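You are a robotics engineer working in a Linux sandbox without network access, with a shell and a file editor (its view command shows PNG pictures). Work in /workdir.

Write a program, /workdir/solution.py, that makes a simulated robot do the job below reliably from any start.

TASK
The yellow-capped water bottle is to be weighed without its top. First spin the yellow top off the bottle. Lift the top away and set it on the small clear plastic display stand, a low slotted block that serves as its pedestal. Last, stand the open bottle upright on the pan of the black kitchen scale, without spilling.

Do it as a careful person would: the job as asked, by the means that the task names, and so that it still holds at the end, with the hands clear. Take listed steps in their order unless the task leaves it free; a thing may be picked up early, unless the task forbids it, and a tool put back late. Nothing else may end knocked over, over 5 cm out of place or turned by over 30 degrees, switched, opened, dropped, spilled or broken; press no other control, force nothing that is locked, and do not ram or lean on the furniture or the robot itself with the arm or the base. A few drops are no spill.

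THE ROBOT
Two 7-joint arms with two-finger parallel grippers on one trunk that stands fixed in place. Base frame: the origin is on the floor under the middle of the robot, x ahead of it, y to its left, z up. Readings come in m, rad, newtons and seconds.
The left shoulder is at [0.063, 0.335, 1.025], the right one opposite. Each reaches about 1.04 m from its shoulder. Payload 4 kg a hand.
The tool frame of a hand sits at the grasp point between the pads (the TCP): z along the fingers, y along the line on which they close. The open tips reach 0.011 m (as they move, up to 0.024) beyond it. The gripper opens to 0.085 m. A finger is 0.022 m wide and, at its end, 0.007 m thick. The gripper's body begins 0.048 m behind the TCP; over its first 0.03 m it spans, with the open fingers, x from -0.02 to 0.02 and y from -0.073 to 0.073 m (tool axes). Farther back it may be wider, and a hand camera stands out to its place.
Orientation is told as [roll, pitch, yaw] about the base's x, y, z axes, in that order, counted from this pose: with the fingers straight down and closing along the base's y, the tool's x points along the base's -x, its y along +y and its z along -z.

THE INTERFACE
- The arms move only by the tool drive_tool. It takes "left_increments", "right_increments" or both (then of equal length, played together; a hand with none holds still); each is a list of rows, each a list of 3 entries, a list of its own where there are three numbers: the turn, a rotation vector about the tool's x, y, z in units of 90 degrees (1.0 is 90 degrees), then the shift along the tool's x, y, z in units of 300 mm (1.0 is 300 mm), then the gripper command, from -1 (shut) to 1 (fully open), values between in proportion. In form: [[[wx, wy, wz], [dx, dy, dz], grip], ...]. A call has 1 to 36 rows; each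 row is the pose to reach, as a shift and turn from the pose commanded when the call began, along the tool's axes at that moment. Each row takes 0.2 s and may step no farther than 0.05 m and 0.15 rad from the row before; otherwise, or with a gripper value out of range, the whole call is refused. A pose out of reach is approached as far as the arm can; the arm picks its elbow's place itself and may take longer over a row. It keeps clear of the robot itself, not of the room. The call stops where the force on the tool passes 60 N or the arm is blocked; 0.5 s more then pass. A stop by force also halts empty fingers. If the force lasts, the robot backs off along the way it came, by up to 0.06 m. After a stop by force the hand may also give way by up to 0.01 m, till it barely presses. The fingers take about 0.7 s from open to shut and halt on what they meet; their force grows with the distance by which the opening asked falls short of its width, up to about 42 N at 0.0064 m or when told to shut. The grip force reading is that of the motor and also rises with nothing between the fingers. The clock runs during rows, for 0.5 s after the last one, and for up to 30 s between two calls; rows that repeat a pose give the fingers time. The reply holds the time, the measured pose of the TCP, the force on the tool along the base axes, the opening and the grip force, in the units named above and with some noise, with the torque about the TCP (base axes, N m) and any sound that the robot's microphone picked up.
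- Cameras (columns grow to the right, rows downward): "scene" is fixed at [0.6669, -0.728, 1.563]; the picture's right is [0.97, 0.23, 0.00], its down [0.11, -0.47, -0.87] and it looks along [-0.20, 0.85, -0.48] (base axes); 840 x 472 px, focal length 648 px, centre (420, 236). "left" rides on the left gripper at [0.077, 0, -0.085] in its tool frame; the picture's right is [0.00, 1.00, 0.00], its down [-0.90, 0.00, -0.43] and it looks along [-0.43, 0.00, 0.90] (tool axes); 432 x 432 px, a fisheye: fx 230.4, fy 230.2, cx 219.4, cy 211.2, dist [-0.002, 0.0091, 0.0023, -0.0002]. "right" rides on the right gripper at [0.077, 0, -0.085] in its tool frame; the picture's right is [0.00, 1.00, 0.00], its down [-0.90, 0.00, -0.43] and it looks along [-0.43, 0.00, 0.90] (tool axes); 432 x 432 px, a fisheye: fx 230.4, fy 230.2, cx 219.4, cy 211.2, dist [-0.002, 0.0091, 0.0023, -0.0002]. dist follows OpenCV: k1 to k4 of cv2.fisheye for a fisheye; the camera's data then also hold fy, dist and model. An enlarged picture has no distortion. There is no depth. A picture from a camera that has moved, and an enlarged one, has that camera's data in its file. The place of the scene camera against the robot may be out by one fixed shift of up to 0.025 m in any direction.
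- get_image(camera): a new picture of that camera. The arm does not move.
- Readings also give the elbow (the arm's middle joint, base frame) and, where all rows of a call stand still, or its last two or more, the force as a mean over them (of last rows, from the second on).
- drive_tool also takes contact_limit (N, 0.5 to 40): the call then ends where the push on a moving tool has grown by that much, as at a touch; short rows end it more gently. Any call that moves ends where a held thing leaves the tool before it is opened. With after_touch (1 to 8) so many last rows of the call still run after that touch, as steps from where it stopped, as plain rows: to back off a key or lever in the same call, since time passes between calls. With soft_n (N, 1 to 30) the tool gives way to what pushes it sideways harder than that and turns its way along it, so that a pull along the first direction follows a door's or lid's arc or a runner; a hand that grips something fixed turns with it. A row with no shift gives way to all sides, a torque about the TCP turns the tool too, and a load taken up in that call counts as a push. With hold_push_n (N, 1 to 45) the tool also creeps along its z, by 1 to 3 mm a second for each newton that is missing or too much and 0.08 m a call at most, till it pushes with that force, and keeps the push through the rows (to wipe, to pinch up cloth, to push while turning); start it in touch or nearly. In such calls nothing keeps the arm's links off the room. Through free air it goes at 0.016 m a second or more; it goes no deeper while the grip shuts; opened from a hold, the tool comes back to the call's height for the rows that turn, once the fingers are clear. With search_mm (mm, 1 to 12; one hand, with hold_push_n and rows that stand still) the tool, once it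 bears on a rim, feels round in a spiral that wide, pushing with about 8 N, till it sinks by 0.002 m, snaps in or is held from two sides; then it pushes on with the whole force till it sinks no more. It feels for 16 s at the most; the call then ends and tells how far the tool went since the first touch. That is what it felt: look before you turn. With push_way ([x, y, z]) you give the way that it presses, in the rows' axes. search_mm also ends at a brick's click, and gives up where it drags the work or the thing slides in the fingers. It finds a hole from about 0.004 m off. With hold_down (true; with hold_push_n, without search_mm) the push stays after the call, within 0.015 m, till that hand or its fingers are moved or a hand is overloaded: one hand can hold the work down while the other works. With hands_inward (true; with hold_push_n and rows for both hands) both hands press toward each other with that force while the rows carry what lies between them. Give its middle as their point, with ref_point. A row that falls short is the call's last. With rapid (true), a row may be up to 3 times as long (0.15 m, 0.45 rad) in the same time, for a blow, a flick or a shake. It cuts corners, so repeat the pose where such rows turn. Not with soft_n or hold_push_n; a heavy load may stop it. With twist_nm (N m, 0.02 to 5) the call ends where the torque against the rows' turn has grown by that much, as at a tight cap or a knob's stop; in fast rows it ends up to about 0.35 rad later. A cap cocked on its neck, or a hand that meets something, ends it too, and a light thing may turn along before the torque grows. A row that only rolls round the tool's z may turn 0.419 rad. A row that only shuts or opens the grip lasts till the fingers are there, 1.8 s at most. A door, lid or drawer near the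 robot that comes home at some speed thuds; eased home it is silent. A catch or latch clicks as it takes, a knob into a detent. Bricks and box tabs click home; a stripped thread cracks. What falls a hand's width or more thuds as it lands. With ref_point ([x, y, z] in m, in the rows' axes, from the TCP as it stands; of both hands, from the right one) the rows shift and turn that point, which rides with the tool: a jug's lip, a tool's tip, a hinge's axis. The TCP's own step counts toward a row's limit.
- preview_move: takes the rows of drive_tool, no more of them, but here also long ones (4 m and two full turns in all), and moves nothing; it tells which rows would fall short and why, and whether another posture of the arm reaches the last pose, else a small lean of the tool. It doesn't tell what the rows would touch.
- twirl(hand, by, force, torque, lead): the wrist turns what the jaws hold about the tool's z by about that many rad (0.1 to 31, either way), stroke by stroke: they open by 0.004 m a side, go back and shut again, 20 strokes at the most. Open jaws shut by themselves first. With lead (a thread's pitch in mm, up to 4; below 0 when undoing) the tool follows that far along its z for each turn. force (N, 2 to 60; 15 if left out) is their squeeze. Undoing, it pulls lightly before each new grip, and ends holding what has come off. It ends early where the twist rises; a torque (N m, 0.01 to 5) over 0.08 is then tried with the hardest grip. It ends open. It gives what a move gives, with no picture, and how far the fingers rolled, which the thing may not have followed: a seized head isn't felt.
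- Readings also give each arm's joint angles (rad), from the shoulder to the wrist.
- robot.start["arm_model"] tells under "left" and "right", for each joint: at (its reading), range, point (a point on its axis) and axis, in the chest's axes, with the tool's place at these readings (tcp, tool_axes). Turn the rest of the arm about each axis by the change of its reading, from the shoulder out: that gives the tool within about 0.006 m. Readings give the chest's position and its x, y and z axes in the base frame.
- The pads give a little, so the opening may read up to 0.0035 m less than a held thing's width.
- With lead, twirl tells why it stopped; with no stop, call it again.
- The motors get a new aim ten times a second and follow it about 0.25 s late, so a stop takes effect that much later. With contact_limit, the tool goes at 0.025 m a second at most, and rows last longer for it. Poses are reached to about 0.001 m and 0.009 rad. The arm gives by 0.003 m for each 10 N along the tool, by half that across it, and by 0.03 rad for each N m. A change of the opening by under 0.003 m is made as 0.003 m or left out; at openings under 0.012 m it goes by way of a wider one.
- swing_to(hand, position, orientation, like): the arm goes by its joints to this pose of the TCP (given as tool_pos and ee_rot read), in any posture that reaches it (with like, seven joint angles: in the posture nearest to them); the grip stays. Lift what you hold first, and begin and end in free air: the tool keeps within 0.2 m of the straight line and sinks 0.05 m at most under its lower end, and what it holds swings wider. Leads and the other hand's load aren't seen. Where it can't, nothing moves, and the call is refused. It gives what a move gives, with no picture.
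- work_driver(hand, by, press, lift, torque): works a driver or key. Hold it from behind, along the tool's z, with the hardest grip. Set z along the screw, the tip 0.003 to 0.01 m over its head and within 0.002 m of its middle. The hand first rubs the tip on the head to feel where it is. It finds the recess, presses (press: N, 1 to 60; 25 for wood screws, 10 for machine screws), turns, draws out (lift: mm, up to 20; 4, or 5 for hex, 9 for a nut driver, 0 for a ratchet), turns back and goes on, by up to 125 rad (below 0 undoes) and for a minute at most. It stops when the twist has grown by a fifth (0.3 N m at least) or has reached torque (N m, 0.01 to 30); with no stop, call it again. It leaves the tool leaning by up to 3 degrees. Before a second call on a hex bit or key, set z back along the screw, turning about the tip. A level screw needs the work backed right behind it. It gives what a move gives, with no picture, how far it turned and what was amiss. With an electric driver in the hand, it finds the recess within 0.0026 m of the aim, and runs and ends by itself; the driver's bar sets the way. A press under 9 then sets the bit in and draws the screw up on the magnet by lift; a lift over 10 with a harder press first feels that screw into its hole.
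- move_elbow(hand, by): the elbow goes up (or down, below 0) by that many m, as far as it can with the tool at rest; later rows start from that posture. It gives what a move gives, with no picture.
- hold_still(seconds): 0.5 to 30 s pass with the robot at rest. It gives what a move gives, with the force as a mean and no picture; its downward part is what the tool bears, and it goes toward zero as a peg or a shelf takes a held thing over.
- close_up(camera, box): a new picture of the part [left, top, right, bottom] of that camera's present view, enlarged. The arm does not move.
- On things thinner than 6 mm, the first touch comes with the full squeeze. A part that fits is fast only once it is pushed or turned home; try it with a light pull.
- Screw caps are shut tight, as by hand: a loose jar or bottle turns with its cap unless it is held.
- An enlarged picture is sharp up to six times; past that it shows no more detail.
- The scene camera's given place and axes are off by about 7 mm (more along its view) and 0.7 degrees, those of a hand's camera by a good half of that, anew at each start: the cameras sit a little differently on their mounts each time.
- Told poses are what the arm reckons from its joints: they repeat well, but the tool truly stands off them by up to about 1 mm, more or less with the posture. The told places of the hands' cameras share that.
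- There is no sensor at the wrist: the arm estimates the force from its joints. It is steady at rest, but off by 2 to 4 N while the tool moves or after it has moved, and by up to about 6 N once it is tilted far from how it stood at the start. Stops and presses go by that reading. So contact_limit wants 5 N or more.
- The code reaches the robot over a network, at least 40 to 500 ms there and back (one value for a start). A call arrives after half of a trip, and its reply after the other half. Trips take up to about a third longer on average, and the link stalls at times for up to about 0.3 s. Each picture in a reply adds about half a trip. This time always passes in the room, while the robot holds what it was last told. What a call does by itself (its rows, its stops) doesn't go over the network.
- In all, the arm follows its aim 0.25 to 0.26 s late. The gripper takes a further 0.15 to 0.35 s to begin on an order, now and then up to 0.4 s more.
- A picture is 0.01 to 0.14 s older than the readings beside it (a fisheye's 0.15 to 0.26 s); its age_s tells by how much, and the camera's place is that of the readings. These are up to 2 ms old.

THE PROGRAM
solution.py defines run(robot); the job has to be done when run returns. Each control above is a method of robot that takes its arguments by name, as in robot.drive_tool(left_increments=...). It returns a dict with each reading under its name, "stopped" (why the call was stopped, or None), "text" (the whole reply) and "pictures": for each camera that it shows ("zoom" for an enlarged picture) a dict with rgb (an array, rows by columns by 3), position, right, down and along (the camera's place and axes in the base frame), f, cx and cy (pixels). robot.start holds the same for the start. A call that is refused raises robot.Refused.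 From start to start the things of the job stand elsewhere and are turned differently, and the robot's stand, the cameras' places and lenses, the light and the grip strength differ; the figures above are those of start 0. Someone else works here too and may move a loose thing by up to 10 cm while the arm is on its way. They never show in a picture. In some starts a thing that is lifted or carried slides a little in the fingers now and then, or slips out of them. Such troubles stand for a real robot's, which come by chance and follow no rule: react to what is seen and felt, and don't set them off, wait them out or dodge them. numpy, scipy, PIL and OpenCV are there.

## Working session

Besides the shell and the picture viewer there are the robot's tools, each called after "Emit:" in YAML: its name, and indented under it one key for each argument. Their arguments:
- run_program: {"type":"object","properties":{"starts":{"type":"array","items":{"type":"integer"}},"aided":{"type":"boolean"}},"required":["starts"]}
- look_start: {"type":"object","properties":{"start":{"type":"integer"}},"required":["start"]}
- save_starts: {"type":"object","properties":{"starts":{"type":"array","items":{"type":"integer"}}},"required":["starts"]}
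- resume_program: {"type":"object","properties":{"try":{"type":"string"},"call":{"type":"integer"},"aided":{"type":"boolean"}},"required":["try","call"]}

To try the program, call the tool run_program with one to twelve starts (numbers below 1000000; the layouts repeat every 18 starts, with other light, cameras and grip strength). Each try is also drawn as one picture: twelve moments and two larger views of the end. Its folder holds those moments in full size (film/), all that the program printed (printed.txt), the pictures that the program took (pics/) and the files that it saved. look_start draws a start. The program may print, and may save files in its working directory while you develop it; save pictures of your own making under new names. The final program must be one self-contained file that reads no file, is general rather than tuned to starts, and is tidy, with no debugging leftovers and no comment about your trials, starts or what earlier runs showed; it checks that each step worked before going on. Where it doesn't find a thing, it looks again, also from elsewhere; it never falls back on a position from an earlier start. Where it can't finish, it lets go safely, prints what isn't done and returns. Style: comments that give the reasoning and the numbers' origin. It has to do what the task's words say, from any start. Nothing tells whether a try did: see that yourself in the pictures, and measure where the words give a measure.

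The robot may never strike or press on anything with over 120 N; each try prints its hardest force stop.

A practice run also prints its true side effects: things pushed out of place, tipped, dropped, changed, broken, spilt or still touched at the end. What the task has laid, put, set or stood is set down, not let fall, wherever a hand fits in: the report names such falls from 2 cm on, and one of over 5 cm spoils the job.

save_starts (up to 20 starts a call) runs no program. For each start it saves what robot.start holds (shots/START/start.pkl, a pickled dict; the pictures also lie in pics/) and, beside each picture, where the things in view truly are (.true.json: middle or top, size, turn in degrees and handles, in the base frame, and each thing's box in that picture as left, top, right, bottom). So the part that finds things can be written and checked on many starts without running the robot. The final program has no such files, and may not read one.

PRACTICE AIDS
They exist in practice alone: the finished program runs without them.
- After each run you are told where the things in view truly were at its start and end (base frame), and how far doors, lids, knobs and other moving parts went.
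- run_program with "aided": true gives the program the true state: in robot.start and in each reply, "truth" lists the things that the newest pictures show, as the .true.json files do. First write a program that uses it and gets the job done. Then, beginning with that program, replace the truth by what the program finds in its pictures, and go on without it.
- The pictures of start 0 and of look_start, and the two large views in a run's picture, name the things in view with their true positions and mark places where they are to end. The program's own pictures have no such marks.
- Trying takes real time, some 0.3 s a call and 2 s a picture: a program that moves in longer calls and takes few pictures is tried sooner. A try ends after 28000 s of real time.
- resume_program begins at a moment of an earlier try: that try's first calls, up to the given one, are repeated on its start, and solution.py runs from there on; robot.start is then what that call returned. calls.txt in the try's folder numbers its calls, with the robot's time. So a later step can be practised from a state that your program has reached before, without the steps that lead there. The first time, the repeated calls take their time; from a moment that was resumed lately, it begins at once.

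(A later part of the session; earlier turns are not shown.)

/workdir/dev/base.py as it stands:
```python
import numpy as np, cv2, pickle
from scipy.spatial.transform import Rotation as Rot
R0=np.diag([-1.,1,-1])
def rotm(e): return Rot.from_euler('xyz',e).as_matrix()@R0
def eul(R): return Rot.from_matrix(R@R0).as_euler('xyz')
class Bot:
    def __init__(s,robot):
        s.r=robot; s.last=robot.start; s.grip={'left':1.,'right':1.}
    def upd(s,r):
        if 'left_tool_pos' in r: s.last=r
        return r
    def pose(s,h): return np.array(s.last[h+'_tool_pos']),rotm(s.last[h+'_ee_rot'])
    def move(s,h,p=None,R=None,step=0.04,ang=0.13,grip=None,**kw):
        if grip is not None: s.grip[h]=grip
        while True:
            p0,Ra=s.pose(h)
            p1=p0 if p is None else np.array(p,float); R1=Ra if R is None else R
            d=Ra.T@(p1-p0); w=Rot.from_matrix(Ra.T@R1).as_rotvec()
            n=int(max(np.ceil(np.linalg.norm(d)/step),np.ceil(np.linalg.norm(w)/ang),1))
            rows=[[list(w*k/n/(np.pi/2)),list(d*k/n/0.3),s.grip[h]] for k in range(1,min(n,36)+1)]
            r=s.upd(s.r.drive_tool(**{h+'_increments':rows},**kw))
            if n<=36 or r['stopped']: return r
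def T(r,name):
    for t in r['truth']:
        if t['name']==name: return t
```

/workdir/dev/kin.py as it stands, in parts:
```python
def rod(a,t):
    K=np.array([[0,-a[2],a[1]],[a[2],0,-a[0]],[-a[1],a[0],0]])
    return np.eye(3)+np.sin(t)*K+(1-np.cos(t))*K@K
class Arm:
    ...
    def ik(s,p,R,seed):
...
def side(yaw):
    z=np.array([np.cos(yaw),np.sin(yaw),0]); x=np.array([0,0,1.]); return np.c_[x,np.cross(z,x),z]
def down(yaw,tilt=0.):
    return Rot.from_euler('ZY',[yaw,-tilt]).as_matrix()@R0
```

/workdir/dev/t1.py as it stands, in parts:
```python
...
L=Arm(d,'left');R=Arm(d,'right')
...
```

```bash
cd /workdir; cat dev/base.py dev/kin.py > solution.py; cat >> solution.py <<'E'
def run(robot):
    np.set_printoptions(precision=4,suppress=True,linewidth=150)
    b=Bot(robot); L=Arm(robot.start,'left'); Rr=Arm(robot.start,'right')
    def log(tag,r,h):
        b.upd(r)
        tr={t['name']:t for t in r['truth']}
        ex={k:v for k,v in r.items() if not k.startswith(('left_','right_','chest')) and k not in('truth','text','pictures','time_s') and 'allow' not in k and v}
        print(tag,r['time_s'],h[0],r[h+'_tool_pos'],'w',r[h+'_width'],r[h+'_gripper_force'],'F',r[h+'_ft_force'],ex,'|',[(n[:3],tr[n]['centre'],tr[n].get('tilt'),tr[n].get('yaw')) for n in('water bottle','lid','slotted display stand') if n in tr])
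        return r
    def pos(n):
        t=T(b.last,n); return np.array(t.get('centre',t.get('top')))
    log('park',b.move('right',[0.3,-0.45,1.25]),'right')
    bo=pos('water bottle'); az=np.arctan2(bo[1]-L.sh[1],bo[0]-L.sh[0]); S=side(az); u=S[:,2]
    g=np.r_[bo[:2],1.0]; pre=g-0.1*u+[0,0,0.2]
    q=L.ik(pre,S,[-az,0.8,0,1.7,0,-0.9,0]); print(q)
    r=log('swing',robot.swing_to(hand='left',position=list(pre),orientation=list(eul(S)),like=list(q)),'left'); print(r['left_joint angles'],r['left_ee_rot'])
    r=log('low',b.move('left',g-0.1*u,S),'left'); print(r['left_joint angles'])
    robot.get_image(camera='left')
    bo=pos('water bottle'); g=np.r_[bo[:2],1.0]
    log('low2',b.move('left',g-0.1*u,S),'left')
    log('in',b.move('left',g-0.004*u,S,step=0.02),'left')
    log('shut',b.move('left',grip=-1),'left')
    log('hold',robot.hold_still(seconds=0.5),'left')
    robot.get_image(camera='left')
    log('lift',b.move('left',g-0.004*u+[0,0,0.025],S,step=0.01),'left')
    log('hold',robot.hold_still(seconds=0.5),'left')
    W=np.array([0.47,-0.15,1.0]); az=np.arctan2(W[1]-L.sh[1],W[0]-L.sh[0]); S=side(az); u=S[:,2]
    log('carry',b.move('left',W-0.004*u+[0,0,0.025],S,step=0.02),'left')
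    log('set',b.move('left',W-0.004*u+[0,0,-0.01],S,step=0.005,contact_limit=6),'left')
    c=pos('lid')
    D=down(0.5)
    r=log('over',b.move('right',c+[0,0,0.07],D),'right'); print(r['right_joint angles'])
    robot.get_image(camera='right')
    log('on',b.move('right',c+[0,0,0.018],D,step=0.02,grip=0.2),'right')
    robot.get_image(camera='right');robot.get_image(camera='left')
    for k in range(3):
        r=log('twirl',robot.twirl(hand='right',by=-15,force=30,torque=2.0,lead=-3),'right'); print(r['text'].split('\n')[-3:],r['right_joint angles'])
        robot.get_image(camera='right');robot.get_image(camera='left')
        if 'off' in r['text']: break
    print(r['text'])
E
```

```text
(no output)
```

Emit:
run_program:
  starts: [1]
  aided: true

```text
start 1: the program ran to its end; ended at 75 s after 21 calls; force stops 0; side effects: bottle is still touched; bottle/cap is still touched; picture: runs/003_start1/film.png
truly, at the start (base frame, m): water bottle middle [0.711, -0.136, 1.016], turned 6.0 degrees; lid middle [0.711, -0.136, 1.12], turned 6.0 degrees; slotted display stand middle [0.441, 0.057, 0.917], turned 178.0 degrees; kitchen scale pan top [0.759, 0.13, 0.928], turned -90.0 degrees; ink pad middle [0.558, -0.28, 0.918], turned -90.0 degrees; index card middle [0.52, 0.32, 0.911], turned 180.0 degrees; kitchen scale tare button middle [0.655, 0.075, 0.929], slid to -0.0 (shut 0.0, open 0.002)
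truly, at the end (base frame, m): water bottle middle [0.472, -0.151, 1.017], turned -7.0 degrees; lid middle [0.472, -0.15, 1.128], turned 3.0 degrees; slotted display stand middle [0.441, 0.057, 0.917], turned 178.0 degrees; kitchen scale pan top [0.759, 0.13, 0.928], turned -90.0 degrees; ink pad middle [0.558, -0.28, 0.918], turned -90.0 degrees; kitchen scale tare button middle [0.655, 0.075, 0.929], slid to -0.0 (shut 0.0, open 0.002); rubber stamp middle [0.763, -0.26, 0.949], turned 180.0 degrees; kitchen scale middle [0.741, 0.13, 0.919], turned -90.0 degrees; pen pot middle [0.878, -0.09, 0.959], turned -90.0 degrees
truly, parts that move: kitchen scale tare button slides from 0 (shut) to 2 (open) mm: -0 at the start, -0 to -0 on the way, -0 at the end; socket switch turns from -7 (shut) to 7 (open) degrees: -7 at the start, -7 to -7 on the way, -7 at the end; second socket switch turns from -7 (shut) to 7 (open) degrees: 7 at the start, 7 to 7 on the way, 7 at the end; top left service counter drawer slides from 0 (shut) to 475 (open) mm: 0 at the start, 0 to 0 on the way, 0 at the end; second left service counter drawer slides from 0 (shut) to 475 (open) mm: 0 at the start, 0 to 0 on the way, 0 at the end
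'slo', [0.441, 0.057, 0.917], 0, 178.0)]
carry 27.1 l [0.4679, -0.1479, 1.0259] w 0.0589 38.2 F [3.7, -0.3, -9.4] {} | [('wat', [0.472, -0.152, 1.042], 0, -7.0), ('lid', [0.472, -0.152, 1.146], 0, -7.0), ('slo', [0.441, 0.057, 0.917], 0, 178.0)]
set 29.4 l [0.4678, -0.1465, 1.0001] w 0.0589 38.6 F [4.0, 0.5, -6.0] {'stopped': "stopped in row 8 (left hand): the force on the tool changed by as much as was asked; the commanded pose now lies on the row's line, as far along as the tool got", 'stopped in row 8 (left hand)': "the force on the tool changed by as much as was asked; the commanded pose now lies on the row's line, as far along as the tool got"} | [('wat', [0.472, -0.151, 1.017], 0, -7.0), ('lid', [0.472, -0.151, 1.12], 0, -7.0), ('slo', [0.441, 0.057, 0.917], 0, 178.0)]
over 32.9 r [0.4721, -0.1512, 1.1899] w 0.0851 0.0 F [0.7, 0.3, 0.5] {} | [('wat', [0.472, -0.151, 1.017], 0, -7.0), ('lid', [0.472, -0.151, 1.12], 0, -7.0), ('slo', [0.441, 0.057, 0.917], 0, 178.0)]
[2.901, -0.569, 1.791, 0.993, 0.6, 1.939, 2.812]
on 35.5 r [0.4714, -0.1506, 1.1388] w 0.0512 0.2 F [1.1, -0.9, -0.3] {} | [('wat', [0.472, -0.151, 1.017], 0, -7.0), ('lid', [0.472, -0.151, 1.12], 0, -7.0), ('slo', [0.441, 0.057, 0.917], 0, 178.0)]
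twirl 73.6 r [0.4716, -0.1502, 1.1475] w 0.0317 38.6 F [0.1, -0.2, -0.7] {'stopped': 'it has come off its thread and is still held', 'fingers rolled': -6.458, 'strokes': 3} | [('wat', [0.472, -0.151, 1.017], 0, -7.0), ('lid', [0.472, -0.15, 1.128], 0, 3.0), ('slo', [0.441, 0.057, 0.917], 0, 178.0)]
['fingers rolled: -6.458', 'strokes: 3', 'stopped: it has come off its thread and is still held'] [2.852, -0.806, 1.354, 1.159, 0.89, 2.005, 2.707]
time_s: 73.6
left_tool_pos: [0.4678, -0.1469, 1.0001]
left_ee_rot: [-0.251, 1.571, 2.021]
left_ft_force: [3.9, 0.3, -8.6]
left_wrist_torque: [-0.29, -0.22, -0.48]
left_width: 0.0589
left_gripper_force: 37.9
left_joint angles: [0.778, 0.817, -0.101, 2.286, 0.021, -1.525, 0.073]
left_elbow: [0.2819, 0.119, 1.314]
right_tool_pos: [0.4716, -0.1502, 1.1475]
right_ee_rot: [-0.002, 0.002, 0.677]
right_ft_force: [0.1, -0.2, -0.7]
right_wrist_torque: [0.04, 0.04, -0.23]
right_width: 0.0317
right_gripper_force: 38.6
right_joint angles: [2.852, -0.806, 1.354, 1.159, 0.89, 2.005, 2.707]
right_elbow: [0.35, -0.4051, 1.3212]
chest position: [0.0002, -0.0, 1.0247]
chest axes: [[1.0, 0.0, -0.0001], [0.0, 1.0, 0.0], [0.0001, 0.0, 1.0]]
fingers rolled: -6.458
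strokes: 3
stopped: it has come off its thread and is still held
```

```bash
cd /workdir; head -14 runs/003_start1/printed.txt | cut -c1-260; cd runs/003_start1/pics; ls *.png; python3 -c "
import cv2,numpy as np,glob
f=[x for x in sorted(glob.glob('*.png')) if not x.startswith('000')]
I=[cv2.imread(x) for x in f]; I+= [I[0]*0]*(8-len(I))
cv2.imwrite('/workdir/dev/v.png',np.vstack([np.hstack(I[:4]),np.hstack(I[4:8])]))
"
```

```text
park 2.9 r [0.3011, -0.4504, 1.2493] w 0.0851 0.1 F [0.1, 0.4, -1.7] {} | [('wat', [0.711, -0.136, 1.016], 0, 6.0), ('lid', [0.711, -0.136, 1.12], 0, 6.0), ('slo', [0.441, 0.057, 0.917], 0, 178.0)]
[ 0.6104  0.391   0.      1.9273  0.0255 -0.7477 -0.0186]
swing 11.5 l [0.6303, -0.0775, 1.1998] w 0.0851 0.0 F [2.9, 0.7, -5.4] {} | [('wat', [0.711, -0.136, 1.016], 0, 6.0), ('lid', [0.711, -0.136, 1.12], 0, 6.0), ('slo', [0.441, 0.057, 0.917], 0, 178.0)]
[0.595, 0.393, -0.023, 1.925, 0.016, -0.745, -0.002] [-1.266, 1.571, 1.25]
low 13.3 l [0.6301, -0.0775, 1.0008] w 0.0851 0.0 F [3.9, 0.6, -5.9] {} | [('wat', [0.711, -0.136, 1.016], 0, 6.0), ('lid', [0.711, -0.136, 1.12], 0, 6.0), ('slo', [0.441, 0.057, 0.917], 0, 178.0)]
[0.606, 0.843, -0.009, 2.051, 0.017, -1.325, 0.003]
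low2 14.7 l [0.6306, -0.0768, 0.9996] w 0.0851 0.0 F [2.7, 0.4, -6.0] {} | [('wat', [0.711, -0.136, 1.016], 0, 6.0), ('lid', [0.711, -0.136, 1.12], 0, 6.0), ('slo', [0.441, 0.057, 0.917], 0, 178.0)]
in 16.5 l [0.7069, -0.1329, 0.9989] w 0.0851 0.0 F [3.0, 0.7, -5.4] {} | [('wat', [0.711, -0.136, 1.016], 0, 6.0), ('lid', [0.711, -0.136, 1.12], 0, 6.0), ('slo', [0.441, 0.057, 0.917], 0, 178.0)]
shut 18.6 l [0.7065, -0.1329, 1.0] w 0.0589 38.3 F [2.6, 0.8, -5.4] {} | [('wat', [0.712, -0.136, 1.016], 0, 7.0), ('lid', [0.712, -0.136, 1.12], 0, 7.0), ('slo', [0.441, 0.057, 0.917], 0, 178.0)]
hold 19.9 l [0.7065, -0.1329, 1.0] w 0.0589 38.0 F [2.6, 0.8, -5.4] {} | [('wat', [0.712, -0.136, 1.016], 0, 7.0), ('lid', [0.712, -0.136, 1.12], 0, 7.0), ('slo', [0.441, 0.057, 0.917], 0, 178.0)]
lift 21.7 l [0.7081, -0.1338, 1.0244] w 0.0589 38.4 F [2.2, -1.2, -10.5] {} | [('wat', [0.713, -0.137, 1.041], 0, 7.0), ('lid', [0.713, -0.137, 1.144], 0, 7.0), ('slo', [0.441, 0.057, 0.917], 0, 178.0)]
hold 22.9 l [0.7082, -0.1338, 1.0243] w 0.0589 38.3 F [2.3, -1.2, -10.6] {} | [('wat', [0.713, -0.137, 1.041], 0, 7.0), ('lid', [0.713, -0.137, 1.144], 0, 7.0), ('slo', [0.441, 0.057, 0.917], 0, 178.0)]
000_left.png
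000_right.png
000_scene.png
005_left.png
011_left.png
019_right.png
021_right.png
022_left.png
025_right.png
026_left.png
```

View /workdir/runs/003_start1/film.png

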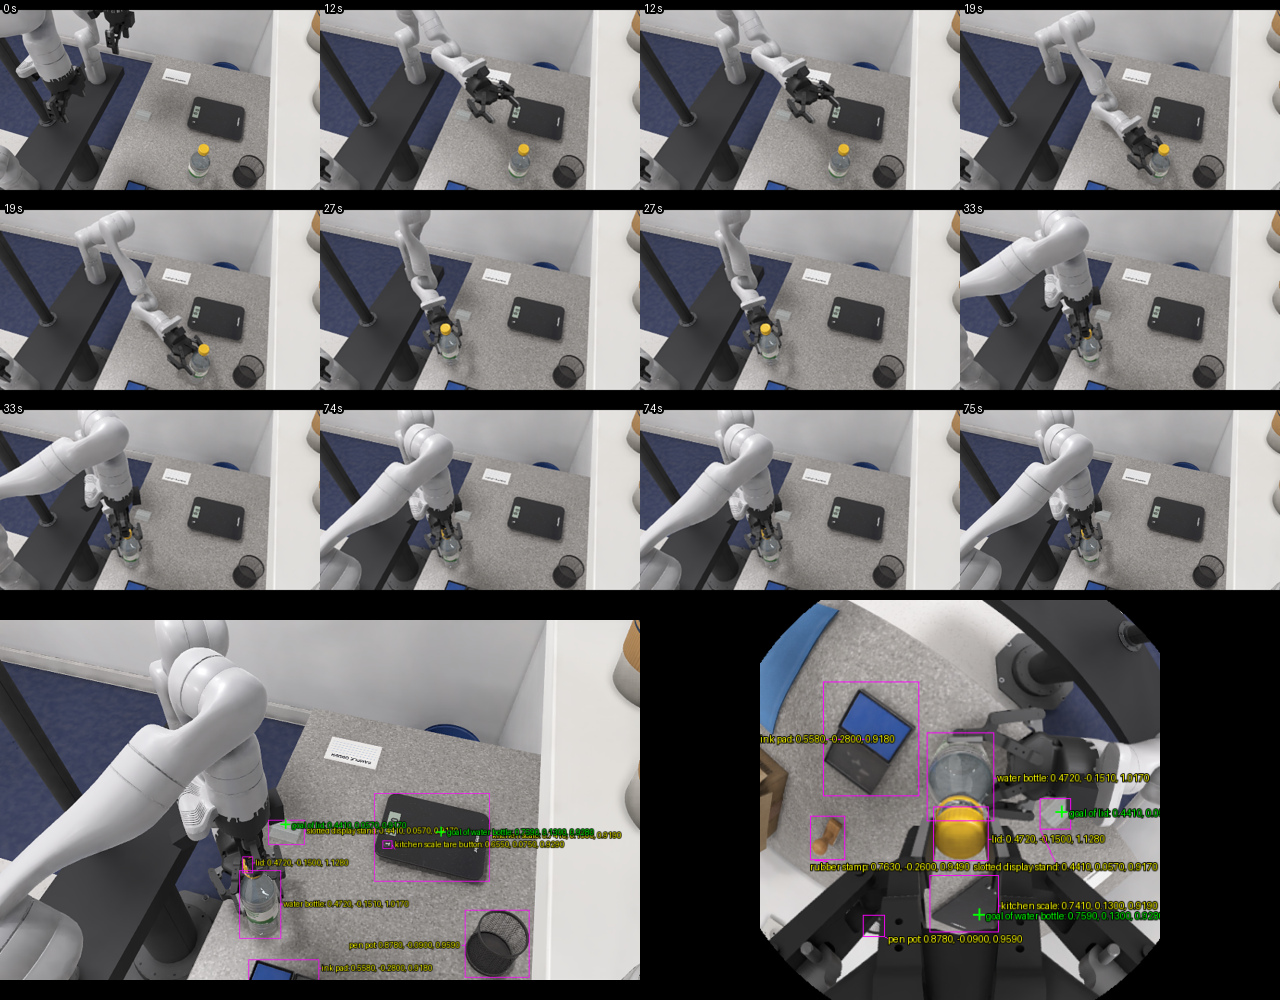

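View /workdir/dev/v.png

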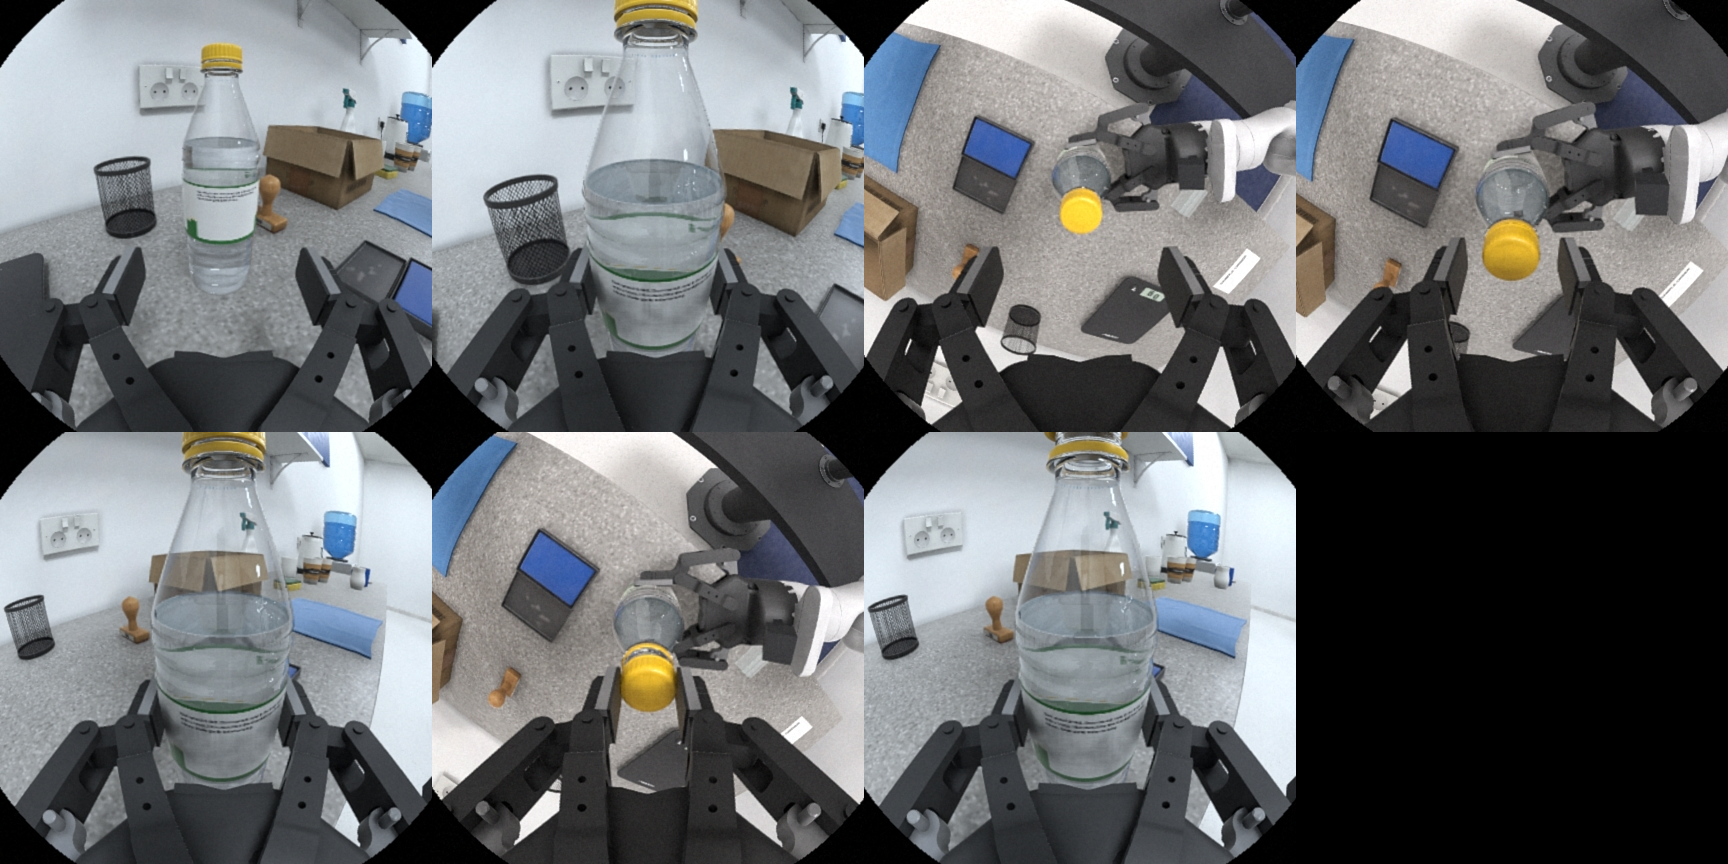

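```bash
cd /workdir; cat > dev/t2.py <<'E'
import pickle,numpy as np
def ray(s,u,v,off):
    p=pickle.load(open(f'shots/{s}/start.pkl','rb'))['pictures']['scene']
    d=p['along']+p['right']*(u-p['cx'])/p['f']+p['down']*(v-p['cy'])/p['f']
    return p['position']-np.array(off),d/np.linalg.norm(d)
# offsets against layout 1
def line(obs):
    A=[];b=[]
    for o,d in obs:
        n=np.array([d[2],-d[0]]); n/=np.linalg.norm(n); A.append(n); b.append(n@o[[0,2]])
    return np.linalg.lstsq(np.array(A),np.array(b),rcond=None)[0]
print('shelf edge top x,z',line([ray(1,710,240,[0,0,0]),ray(6,700,92,[0,0,0]),ray(7,700,160,[0.05,0,0])]))
def tri(obs):
    A=sum(np.eye(3)-np.outer(d,d) for o,d in obs); b=sum((np.eye(3)-np.outer(d,d))@o for o,d in obs); return np.linalg.solve(A,b)
print('hook tip',tri([ray(0,686,44,[0,.05,0]),ray(6,477,47,[0,0,0]),ray(11,130,262,[0,-.1,0]),ray(15,218,315,[.05,-.05,0])]))
def onz(o,d,z=0.91): return o+d*(z-o[2])/d[2]
print('corners',onz(*ray(0,421,212,[0,.05,0])),onz(*ray(0,726,243,[0,.05,0])))
E
python3 dev/t2.py
cat dev/base.py dev/kin.py > solution.py; cat >> solution.py <<'E'
def run(robot):
    import warnings; warnings.simplefilter('ignore')
    np.set_printoptions(precision=3,suppress=True,linewidth=150)
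    b=Bot(robot); A={h:Arm(robot.start,h) for h in('left','right')}; f=open('log.txt','w',buffering=1)
    seen={t['name']:t for t in robot.start['truth']}
    def log(tag,r,h):
        b.upd(r)
        tr={t['name']:t for t in r['truth']}; seen.update(tr)
        ex={k:v for k,v in r.items() if not k.startswith(('left_','right_','chest','stopped ')) and k not in('truth','text','pictures','time_s') and 'allow' not in k and v}
        print(tag,r['time_s'],h[0],r[h+'_tool_pos'],'w',r[h+'_width'],'Fz',r[h+'_ft_force'][2],ex,'|',[(n[:3],tr[n].get('centre',tr[n].get('top')),tr[n].get('tilt')) for n in('water bottle','lid','slotted display stand','kitchen scale pan') if n in tr],np.array(r[h+'_joint angles']).round(1),file=f)
        return r
    def pos(n):
        t=seen[n]; return np.array(t.get('centre',t.get('top')))
    def azi(h,p): return np.arctan2(p[1]-A[h].sh[1],p[0]-A[h].sh[0])
    def dist(h,p): return np.linalg.norm(p[:2]-A[h].sh[:2])
    sg={'left':1,'right':-1}
    def swing(h,p,R,seed):
        q=A[h].ik(p,R,[-sg[h]*azi(h,p)]+seed)
        log('swing',robot.swing_to(hand=h,position=list(p),orientation=list(eul(R)),like=list(q)),h)
    def grabR(h,p): return side(azi(h,p)+(0.8*-sg[h] if dist(h,p)<0.7 and h=='right' else 0))
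    st=pos('slotted display stand')
    H,C=('left','right') if dist('right',st)<0.66 else ('right','left')
    out=rod([0,0,1],np.pi)
    pk=np.array([0.35,sg[C]*0.45,1.25]); swing(C,pk,down(azi(C,pk))@out,[0.2,0,1.2,0,1.7,0])
    bo=pos('water bottle'); S=grabR(H,bo); u=S[:,2]; g=np.r_[bo[:2],1.0]
    swing(H,g-0.1*u+[0,0,0.22],S,[0.8,0,1.7,0,-0.9,0])
    log('low',b.move(H,g-0.1*u,S),H)
    for k in range(2):
        bo=pos('water bottle'); g=np.r_[bo[:2],1.0]
        log('low2',b.move(H,g-0.1*u,S),H)
    log('in',b.move(H,g-0.004*u,S,step=0.02),H)
    log('shut',b.move(H,grip=-1),H)
    def carry(p,S,z):
        p0,S0=b.pose(H)
        log('lift',b.move(H,np.r_[p0[:2],1.035],S0,step=0.01),H)
        p1=np.r_[p[:2],1.035]-0.004*S[:,2]; p0=b.pose(H)[0]
        for k in (1,2,3): log('carry',b.move(H,p0+(p1-p0)*k/3,S,step=0.015),H)
        log('set',b.move(H,np.r_[p1[:2],z-0.01],S,step=0.005,contact_limit=7),H)
    W=np.array([0.47,-0.18,1.0]) if H=='left' else np.array([0.45,-0.02,1.0])
    if H=='left' and np.linalg.norm(W[:2]-st[:2])<0.17: W[1]=-0.33;W[0]=0.43
    S=grabR(H,W); carry(W,S,1.0)
    c=pos('lid'); D=down(azi(C,c))@out
    log('over',b.move(C,c+[0,0,0.07],D),C)
    log('on',b.move(C,c+[0,0,0.018],D,step=0.02,grip=0.2),C)
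    r=log('twirl',robot.twirl(hand=C,by=-15,force=30,torque=2.0,lead=-3),C)
    b.grip[C]=-1
    p,D=b.pose(C); log('up',b.move(C,p+[0,0,0.03],D,step=0.01),C)
    log('open',b.move(H,grip=1),H); pH,S=b.pose(H)
    log('back',b.move(H,pH-0.09*S[:,2],S,step=0.02),H)
    q=np.array([0.5,0.45*sg[H],1.1]); 
    log('back',b.move(H,pH-0.09*S[:,2]+[0,0,0.05],S,step=0.02),H)
    log('back',b.move(H,q+[0.1,0,0],side(0)),H)
    st=pos('slotted display stand'); D=down(azi(C,st),np.arcsin(max(0,dist(C,st)-0.68)/0.31))@out
    log('mid',b.move(C,np.r_[(p[:2]+st[:2])/2,1.17],D,step=0.02),C)
    log('ost',b.move(C,st+[0,0,0.06],D,step=0.02),C)
    st=pos('slotted display stand')
    log('ost',b.move(C,st+[0,0,0.03]-D[:,2]*0.018,D,step=0.02),C)
    robot.get_image(camera=C)
    log('put',b.move(C,st+[0,0,0.008]-D[:,2]*0.018,D,step=0.003,contact_limit=5),C)
    log('rel',b.move(C,grip=0.3),C)
    log('up',b.move(C,st+[0,0,0.08]-D[:,2]*0.05,D,step=0.02),C)
    robot.get_image(camera=C)
    log('up',b.move(C,np.r_[(A[C].sh[:2]*0.3+st[:2]*0.7),1.2],D),C)
    log('park',b.move(C,pk,down(azi(C,pk))@out),C)
    bo=pos('water bottle'); g=np.r_[bo[:2],1.0]; u=S[:,2]
    log('low',b.move(H,g-0.1*u+[0,0,0.05],S),H)
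    log('low',b.move(H,g-0.1*u,S),H)
    log('in',b.move(H,g-0.004*u,S,step=0.02),H)
    log('shut',b.move(H,grip=-1),H)
    pan=pos('kitchen scale pan'); S=side(azi(H,pan)); carry(pan,S,1.018)
    log('open',b.move(H,grip=1),H); pH,S=b.pose(H)
    log('back',b.move(H,pH-0.1*S[:,2],S,step=0.02),H)
E
```

```text
shelf edge top x,z [0.75707323 1.56104038]
hook tip [0.84475132 0.46174386 1.30890062]
corners [0.36715761 0.4770606  0.91      ] [1.00465947 0.4865413  0.91      ]
```

Emit:
run_program:
  starts: [1,3,4,6,7,9,13,14]
  aided: true

```text
start 1: the program did not end by itself; ended at 10642 s after 7133 calls; force stops 0; side effects: none; picture: runs/004_start1/film.png
truly, at the start (base frame, m): water bottle middle [0.711, -0.136, 1.016], turned 6.0 degrees; lid middle [0.711, -0.136, 1.12], turned 6.0 degrees; slotted display stand middle [0.441, 0.057, 0.917], turned 178.0 degrees; kitchen scale pan top [0.759, 0.13, 0.928], turned -90.0 degrees; ink pad middle [0.558, -0.28, 0.918], turned -90.0 degrees; index card middle [0.52, 0.32, 0.911], turned 180.0 degrees; kitchen scale tare button middle [0.655, 0.075, 0.929], slid to -0.0 (shut 0.0, open 0.002)
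truly, at the end (base frame, m): water bottle middle [0.472, -0.181, 1.016], turned -9.0 degrees; lid middle [0.603, 0.103, 0.916], turned 13.0 degrees; slotted display stand middle [0.441, 0.057, 0.917], turned 178.0 degrees; kitchen scale pan top [0.759, 0.13, 0.928], turned -90.0 degrees; kitchen scale tare button middle [0.655, 0.075, 0.929], slid to -0.0 (shut 0.0, open 0.002); ink pad middle [0.558, -0.28, 0.918], turned -90.0 degrees; top left service counter drawer middle [0.625, 0.121, 0.778], slid to 0.0 (shut 0.0, open 0.475); kitchen scale middle [0.741, 0.13, 0.919], turned -90.0 degrees; index card middle [0.52, 0.32, 0.911], turned 180.0 degrees; second left service counter drawer middle [0.625, 0.121, 0.634], slid to 0.0 (shut 0.0, open 0.475); rubber stamp middle [0.763, -0.26, 0.949], turned 180.0 degrees; microfibre cloth middle [0.529, -0.602, 0.913], its own corners [[0.4, -0.461, 0.913], [0.387, -0.721, 0.913], [0.65, -0.737, 0.913], [0.663, -0.477, 0.913]], 100% lying open; pen pot middle [0.878, -0.09, 0.959], turned -90.0 degrees
truly, parts that move: kitchen scale tare button slides from 0 (shut) to 2 (open) mm: -0 at the start, -0 to -0 on the way, -0 at the end; socket switch turns from -7 (shut) to 7 (open) degrees: -7 at the start, -7 to -7 on the way, -7 at the end; second socket switch turns from -7 (shut) to 7 (open) degrees: 7 at the start, 7 to 7 on the way, 7 at the end; top left service counter drawer slides from 0 (shut) to 475 (open) mm: 0 at the start, 0 to 0 on the way, 0 at the end; second left service counter drawer slides from 0 (shut) to 475 (open) mm: 0 at the start, 0 to 0 on the way, 0 at the end

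start 3: the program ran to its end; ended at 120 s after 41 calls; force stops 0; side effects: none; picture: runs/004_start3/film.png
truly, at the start (base frame, m): water bottle middle [0.484, -0.121, 1.016], turned 64.0 degrees; lid middle [0.484, -0.121, 1.12], turned 64.0 degrees; slotted display stand middle [0.446, 0.133, 0.917], turned 172.0 degrees; kitchen scale pan top [0.743, 0.13, 0.928], turned -90.0 degrees; ink pad middle [0.558, -0.28, 0.918], turned -90.0 degrees; index card middle [0.52, 0.32, 0.911], turned 180.0 degrees; kitchen scale tare button middle [0.639, 0.075, 0.929], slid to -0.0 (shut 0.0, open 0.002)
truly, at the end (base frame, m): water bottle middle [0.744, 0.13, 1.034], turned 95.0 degrees; lid middle [0.445, 0.133, 0.93], turned -90.0 degrees; slotted display stand middle [0.446, 0.133, 0.917], turned 172.0 degrees; kitchen scale pan top [0.743, 0.13, 0.928], turned -90.0 degrees; kitchen scale tare button middle [0.639, 0.075, 0.929], slid to -0.0 (shut 0.0, open 0.002); kitchen scale middle [0.725, 0.13, 0.919], turned -90.0 degrees; index card middle [0.52, 0.32, 0.911], turned 180.0 degrees; top left service counter drawer middle [0.625, 0.121, 0.778], slid to 0.0 (shut 0.0, open 0.475); pen pot middle [0.878, -0.09, 0.959], turned -90.0 degrees; second left service counter drawer middle [0.625, 0.121, 0.634], slid to 0.0 (shut 0.0, open 0.475); microfibre cloth middle [0.529, -0.602, 0.913], its own corners [[0.4, -0.461, 0.913], [0.387, -0.721, 0.913], [0.65, -0.737, 0.913], [0.663, -0.477, 0.913]], 100% lying open; ink pad middle [0.558, -0.28, 0.918], turned -90.0 degrees; rubber stamp middle [0.747, -0.26, 0.949], turned 180.0 degrees
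truly, parts that move: kitchen scale tare button slides from 0 (shut) to 2 (open) mm: -0 at the start, -0 to -0 on the way, -0 at the end; top left service counter drawer slides from 0 (shut) to 475 (open) mm: 0 at the start, 0 to 0 on the way, 0 at the end; second left service counter drawer slides from 0 (shut) to 475 (open) mm: 0 at the start, 0 to 0 on the way, 0 at the end; second socket switch turns from -7 (shut) to 7 (open) degrees: 7 at the start, 7 to 7 on the way, 7 at the end

start 4: the program ran to its end; ended at 115 s after 41 calls; force stops 1, the hardest at 60 N; side effects: bottle/cap is still touched; picture: runs/004_start4/film.png
truly, at the start (base frame, m): water bottle middle [0.501, -0.101, 1.016], turned 59.0 degrees; lid middle [0.501, -0.101, 1.12], turned 59.0 degrees; slotted display stand middle [0.411, 0.083, 0.917], turned 47.0 degrees; kitchen scale pan top [0.672, 0.13, 0.928], turned -90.0 degrees; kitchen scale tare button middle [0.568, 0.075, 0.929], slid to -0.0 (shut 0.0, open 0.002); ink pad middle [0.558, -0.28, 0.918], turned -90.0 degrees; index card middle [0.52, 0.32, 0.911], turned 180.0 degrees; kitchen scale middle [0.654, 0.13, 0.919], turned -90.0 degrees
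truly, at the end (base frame, m): water bottle middle [0.677, 0.128, 1.034], turned 86.0 degrees; lid middle [0.535, 0.226, 1.041], turned 172.0 degrees; slotted display stand middle [0.411, 0.083, 0.917], turned 47.0 degrees; kitchen scale pan top [0.672, 0.13, 0.928], turned -90.0 degrees; kitchen scale tare button middle [0.568, 0.075, 0.929], slid to -0.0 (shut 0.0, open 0.002); kitchen scale middle [0.654, 0.13, 0.919], turned -90.0 degrees; index card middle [0.52, 0.32, 0.911], turned 180.0 degrees; top left service counter drawer middle [0.625, 0.121, 0.778], slid to 0.0 (shut 0.0, open 0.475); second left service counter drawer middle [0.625, 0.121, 0.634], slid to 0.0 (shut 0.0, open 0.475); pen pot middle [0.878, -0.09, 0.959], turned -90.0 degrees; microfibre cloth middle [0.529, -0.602, 0.913], its own corners [[0.4, -0.461, 0.913], [0.387, -0.721, 0.913], [0.65, -0.737, 0.913], [0.663, -0.477, 0.913]], 100% lying open; ink pad middle [0.558, -0.28, 0.918], turned -90.0 degrees; rubber stamp middle [0.676, -0.26, 0.949], turned 180.0 degrees
truly, parts that move: kitchen scale tare button slides from 0 (shut) to 2 (open) mm: -0 at the start, -0 to -0 on the way, -0 at the end; top left service counter drawer slides from 0 (shut) to 475 (open) mm: 0 at the start, 0 to 0 on the way, 0 at the end; second left service counter drawer slides from 0 (shut) to 475 (open) mm: 0 at the start, 0 to 0 on the way, 0 at the end

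start 6: the program ran to its end; ended at 118 s after 41 calls; force stops 0; side effects: none; picture: runs/004_start6/film.png
truly, at the start (base frame, m): water bottle middle [0.668, -0.148, 1.016], turned 16.0 degrees; lid middle [0.668, -0.148, 1.12], turned 16.0 degrees; slotted display stand middle [0.695, 0.254, 0.917], turned -171.0 degrees; kitchen scale pan top [0.898, 0.13, 0.928], turned -90.0 degrees; microfibre cloth middle [0.529, -0.602, 0.913], its own corners [[0.4, -0.461, 0.913], [0.387, -0.721, 0.913], [0.65, -0.737, 0.913], [0.663, -0.477, 0.913]], 100% lying open; index card middle [0.52, 0.32, 0.911], turned 180.0 degrees
truly, at the end (base frame, m): water bottle middle [0.903, 0.131, 1.034], turned -17.0 degrees; lid middle [0.696, 0.255, 0.93], turned -108.0 degrees; slotted display stand middle [0.695, 0.254, 0.917], turned -171.0 degrees; kitchen scale pan top [0.898, 0.13, 0.928], turned -90.0 degrees; kitchen scale tare button middle [0.794, 0.075, 0.929], slid to -0.0 (shut 0.0, open 0.002); kitchen scale middle [0.88, 0.13, 0.919], turned -90.0 degrees; pen pot middle [0.878, -0.09, 0.959], turned -90.0 degrees; socket switch middle [0.983, -0.216, 1.147], turned to -7.0 degrees (shut -7.0, open 7.0); rubber stamp middle [0.902, -0.26, 0.949], turned 180.0 degrees; second socket switch middle [0.983, -0.245, 1.147], turned to 7.0 degrees (shut -7.0, open 7.0); index card middle [0.52, 0.32, 0.911], turned 180.0 degrees
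truly, parts that move: second socket switch turns from -7 (shut) to 7 (open) degrees: 7 at the start, 7 to 7 on the way, 7 at the end; socket switch turns from -7 (shut) to 7 (open) degrees: -7 at the start, -7 to -7 on the way, -7 at the end; kitchen scale tare button slides from 0 (shut) to 2 (open) mm: -0 at the start, -0 to -0 on the way, -0 at the end; top left service counter drawer slides from 0 (shut) to 475 (open) mm: 0 at the start, 0 to 0 on the way, 0 at the end; second left service counter drawer slides from 0 (shut) to 475 (open) mm: 0 at the start, 0 to 0 on the way, 0 at the end

start 7: the program did not end by itself; ended at 9988 s after 10535 calls; force stops 0; side effects: bottle tipped; spilled 252 ml or g; bottle was dropped, not set down; something was spilt; water bottle was let fall 96 cm into its place; picture: runs/004_start7/film.png
truly, at the start (base frame, m): water bottle middle [0.707, -0.131, 1.016], turned 53.0 degrees; lid middle [0.707, -0.131, 1.12], turned 53.0 degrees; slotted display stand middle [0.518, -0.045, 0.917], turned 140.0 degrees; kitchen scale pan top [0.896, 0.216, 0.928], turned -90.0 degrees; microfibre cloth middle [0.579, -0.602, 0.913], its own corners [[0.45, -0.461, 0.913], [0.437, -0.721, 0.913], [0.7, -0.737, 0.913], [0.713, -0.477, 0.913]], 100% lying open; index card middle [0.57, 0.32, 0.911], turned 180.0 degrees
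truly, at the end (base frame, m): water bottle middle [0.091, -0.334, 0.031], turned 91.0 degrees; lid middle [0.521, -0.044, 0.93], turned -125.0 degrees; slotted display stand middle [0.518, -0.045, 0.917], turned 140.0 degrees; kitchen scale pan top [0.896, 0.216, 0.928], turned -90.0 degrees; ink pad middle [0.608, -0.28, 0.918], turned -90.0 degrees; top left service counter drawer middle [0.675, 0.121, 0.778], slid to 0.0 (shut 0.0, open 0.475); index card middle [0.57, 0.32, 0.911], turned 180.0 degrees; kitchen scale tare button middle [0.792, 0.161, 0.929], slid to -0.0 (shut 0.0, open 0.002); microfibre cloth middle [0.579, -0.602, 0.913], its own corners [[0.45, -0.461, 0.913], [0.437, -0.721, 0.913], [0.7, -0.737, 0.913], [0.713, -0.477, 0.913]], 100% lying open
truly, parts that move: kitchen scale tare button slides from 0 (shut) to 2 (open) mm: -0 at the start, -0 to -0 on the way, -0 at the end; socket switch turns from -7 (shut) to 7 (open) degrees: -7 at the start, -7 to -7 on the way, -7 at the end; second socket switch turns from -7 (shut) to 7 (open) degrees: 7 at the start, 7 to 7 on the way, 7 at the end; top left service counter drawer slides from 0 (shut) to 475 (open) mm: 0 at the start, 0 to 0 on the way, 0 at the end; second left service counter drawer slides from 0 (shut) to 475 (open) mm: 0 at the start, 0 to 0 on the way, 0 at the end

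start 9: the program ran to its end; ended at 114 s after 46 calls; force stops 0; side effects: bottle/cap was dropped, not set down; picture: runs/004_start9/film.png
truly, at the start (base frame, m): water bottle middle [0.709, -0.183, 1.016], turned 134.0 degrees; lid middle [0.709, -0.183, 1.12], turned 134.0 degrees; slotted display stand middle [0.527, 0.015, 0.917], turned 3.0 degrees; kitchen scale pan top [0.72, 0.13, 0.928], turned -90.0 degrees; kitchen scale tare button middle [0.616, 0.075, 0.929], slid to -0.0 (shut 0.0, open 0.002); ink pad middle [0.558, -0.28, 0.918], turned -90.0 degrees; index card middle [0.52, 0.32, 0.911], turned 180.0 degrees
truly, at the end (base frame, m): water bottle middle [0.745, 0.12, 1.034], turned 148.0 degrees; lid middle [0.452, -0.089, 0.916], turned -140.0 degrees; slotted display stand middle [0.527, 0.015, 0.917], turned 3.0 degrees; kitchen scale pan top [0.72, 0.13, 0.928], turned -90.0 degrees; kitchen scale tare button middle [0.616, 0.075, 0.929], slid to -0.0 (shut 0.0, open 0.002); kitchen scale middle [0.702, 0.13, 0.919], turned -90.0 degrees; index card middle [0.52, 0.32, 0.911], turned 180.0 degrees; top left service counter drawer middle [0.625, 0.121, 0.778], slid to 0.0 (shut 0.0, open 0.475); ink pad middle [0.558, -0.28, 0.918], turned -90.0 degrees; rubber stamp middle [0.724, -0.26, 0.949], turned 180.0 degrees; pen pot middle [0.878, -0.09, 0.959], turned -90.0 degrees; second left service counter drawer middle [0.625, 0.121, 0.634], slid to 0.0 (shut 0.0, open 0.475)
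truly, parts that move: kitchen scale tare button slides from 0 (shut) to 2 (open) mm: -0 at the start, -0 to -0 on the way, -0 at the end; socket switch turns from -7 (shut) to 7 (open) degrees: -7 at the start, -7 to -7 on the way, -7 at the end; second socket switch turns from -7 (shut) to 7 (open) degrees: 7 at the start, 7 to 7 on the way, 7 at the end; top left service counter drawer slides from 0 (shut) to 475 (open) mm: 0 at the start, 0 to 0 on the way, 0 at the end; second left service counter drawer slides from 0 (shut) to 475 (open) mm: 0 at the start, 0 to 0 on the way, 0 at the end

start 13: the program ran to its end; ended at 115 s after 46 calls; force stops 0; side effects: bottle/cap was dropped, not set down; picture: runs/004_start13/film.png
truly, at the start (base frame, m): water bottle middle [0.575, -0.103, 1.016], turned 124.0 degrees; lid middle [0.575, -0.103, 1.12], turned 124.0 degrees; slotted display stand middle [0.594, -0.016, 0.917], turned 174.0 degrees; kitchen scale pan top [0.896, 0.139, 0.928], turned -90.0 degrees; index card middle [0.57, 0.27, 0.911], turned 180.0 degrees; ink pad middle [0.608, -0.33, 0.918], turned -90.0 degrees
truly, at the end (base frame, m): water bottle middle [0.916, 0.134, 1.034], turned 152.0 degrees; lid middle [0.52, -0.005, 0.926], turned -156.0 degrees; slotted display stand middle [0.594, -0.016, 0.917], turned 174.0 degrees; kitchen scale pan top [0.896, 0.139, 0.928], turned -90.0 degrees; kitchen scale tare button middle [0.792, 0.084, 0.929], slid to -0.0 (shut 0.0, open 0.002); kitchen scale middle [0.878, 0.139, 0.919], turned -90.0 degrees; index card middle [0.57, 0.27, 0.911], turned 180.0 degrees; top left service counter drawer middle [0.675, 0.071, 0.778], slid to 0.0 (shut 0.0, open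 0.475); ink pad middle [0.608, -0.33, 0.918], turned -90.0 degrees; pen pot middle [0.928, -0.14, 0.959], turned -90.0 degrees; second left service counter drawer middle [0.675, 0.071, 0.634], slid to 0.0 (shut 0.0, open 0.475); rubber stamp middle [0.9, -0.251, 0.949], turned 180.0 degrees
truly, parts that move: kitchen scale tare button slides from 0 (shut) to 2 (open) mm: -0 at the start, -0 to -0 on the way, -0 at the end; top left service counter drawer slides from 0 (shut) to 475 (open) mm: 0 at the start, 0 to 0 on the way, 0 at the end; second left service counter drawer slides from 0 (shut) to 475 (open) mm: 0 at the start, 0 to 0 on the way, 0 at the end; socket switch turns from -7 (shut) to 7 (open) degrees: -7 at the start, -7 to -7 on the way, -7 at the end; second socket switch turns from -7 (shut) to 7 (open) degrees: 7 at the start, 7 to 7 on the way, 7 at the end

start 14: the program ran to its end; ended at 113 s after 41 calls; force stops 0; side effects: bottle tipped; bottle is still touched; picture: runs/004_start14/film.png
truly, at the start (base frame, m): water bottle middle [0.68, -0.089, 1.016], turned -154.0 degrees; lid middle [0.68, -0.089, 1.12], turned -154.0 degrees; slotted display stand middle [0.519, 0.12, 0.917], turned -138.0 degrees; kitchen scale pan top [0.846, 0.14, 0.928], turned -90.0 degrees; ink pad middle [0.558, -0.23, 0.918], turned -90.0 degrees; index card middle [0.52, 0.37, 0.911], turned 180.0 degrees
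truly, at the end (base frame, m): water bottle middle [0.796, 0.151, 0.998], turned -115.0 degrees; lid middle [0.52, 0.12, 0.93], turned 34.0 degrees; slotted display stand middle [0.519, 0.12, 0.917], turned -138.0 degrees; kitchen scale pan top [0.846, 0.14, 0.928], turned -90.0 degrees; kitchen scale tare button middle [0.742, 0.085, 0.929], slid to -0.0 (shut 0.0, open 0.002); kitchen scale middle [0.828, 0.14, 0.919], turned -90.0 degrees; pen pot middle [0.878, -0.04, 0.959], turned -90.0 degrees; top left service counter drawer middle [0.625, 0.171, 0.778], slid to 0.0 (shut 0.0, open 0.475); index card middle [0.52, 0.37, 0.911], turned 180.0 degrees; microfibre cloth middle [0.529, -0.552, 0.913], its own corners [[0.4, -0.411, 0.913], [0.387, -0.671, 0.913], [0.65, -0.687, 0.913], [0.663, -0.427, 0.913]], 100% lying open; second left service counter drawer middle [0.625, 0.171, 0.634], slid to 0.0 (shut 0.0, open 0.475); socket switch middle [0.983, -0.166, 1.147], turned to -7.0 degrees (shut -7.0, open 7.0); rubber stamp middle [0.85, -0.25, 0.949], turned 180.0 degrees; ink pad middle [0.561, -0.231, 0.918], turned -91.0 degrees
truly, parts that move: kitchen scale tare button slides from 0 (shut) to 2 (open) mm: -0 at the start, -0 to -0 on the way, -0 at the end; socket switch turns from -7 (shut) to 7 (open) degrees: -7 at the start, -7 to -7 on the way, -7 at the end; second socket switch turns from -7 (shut) to 7 (open) degrees: 7 at the start, 7 to 7 on the way, 7 at the end; top left service counter drawer slides from 0 (shut) to 475 (open) mm: 0 at the start, 0 to 0 on the way, 0 at the end; second left service counter drawer slides from 0 (shut) to 475 (open) mm: 0 at the start, 0 to 0 on the way, 0 at the end
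```

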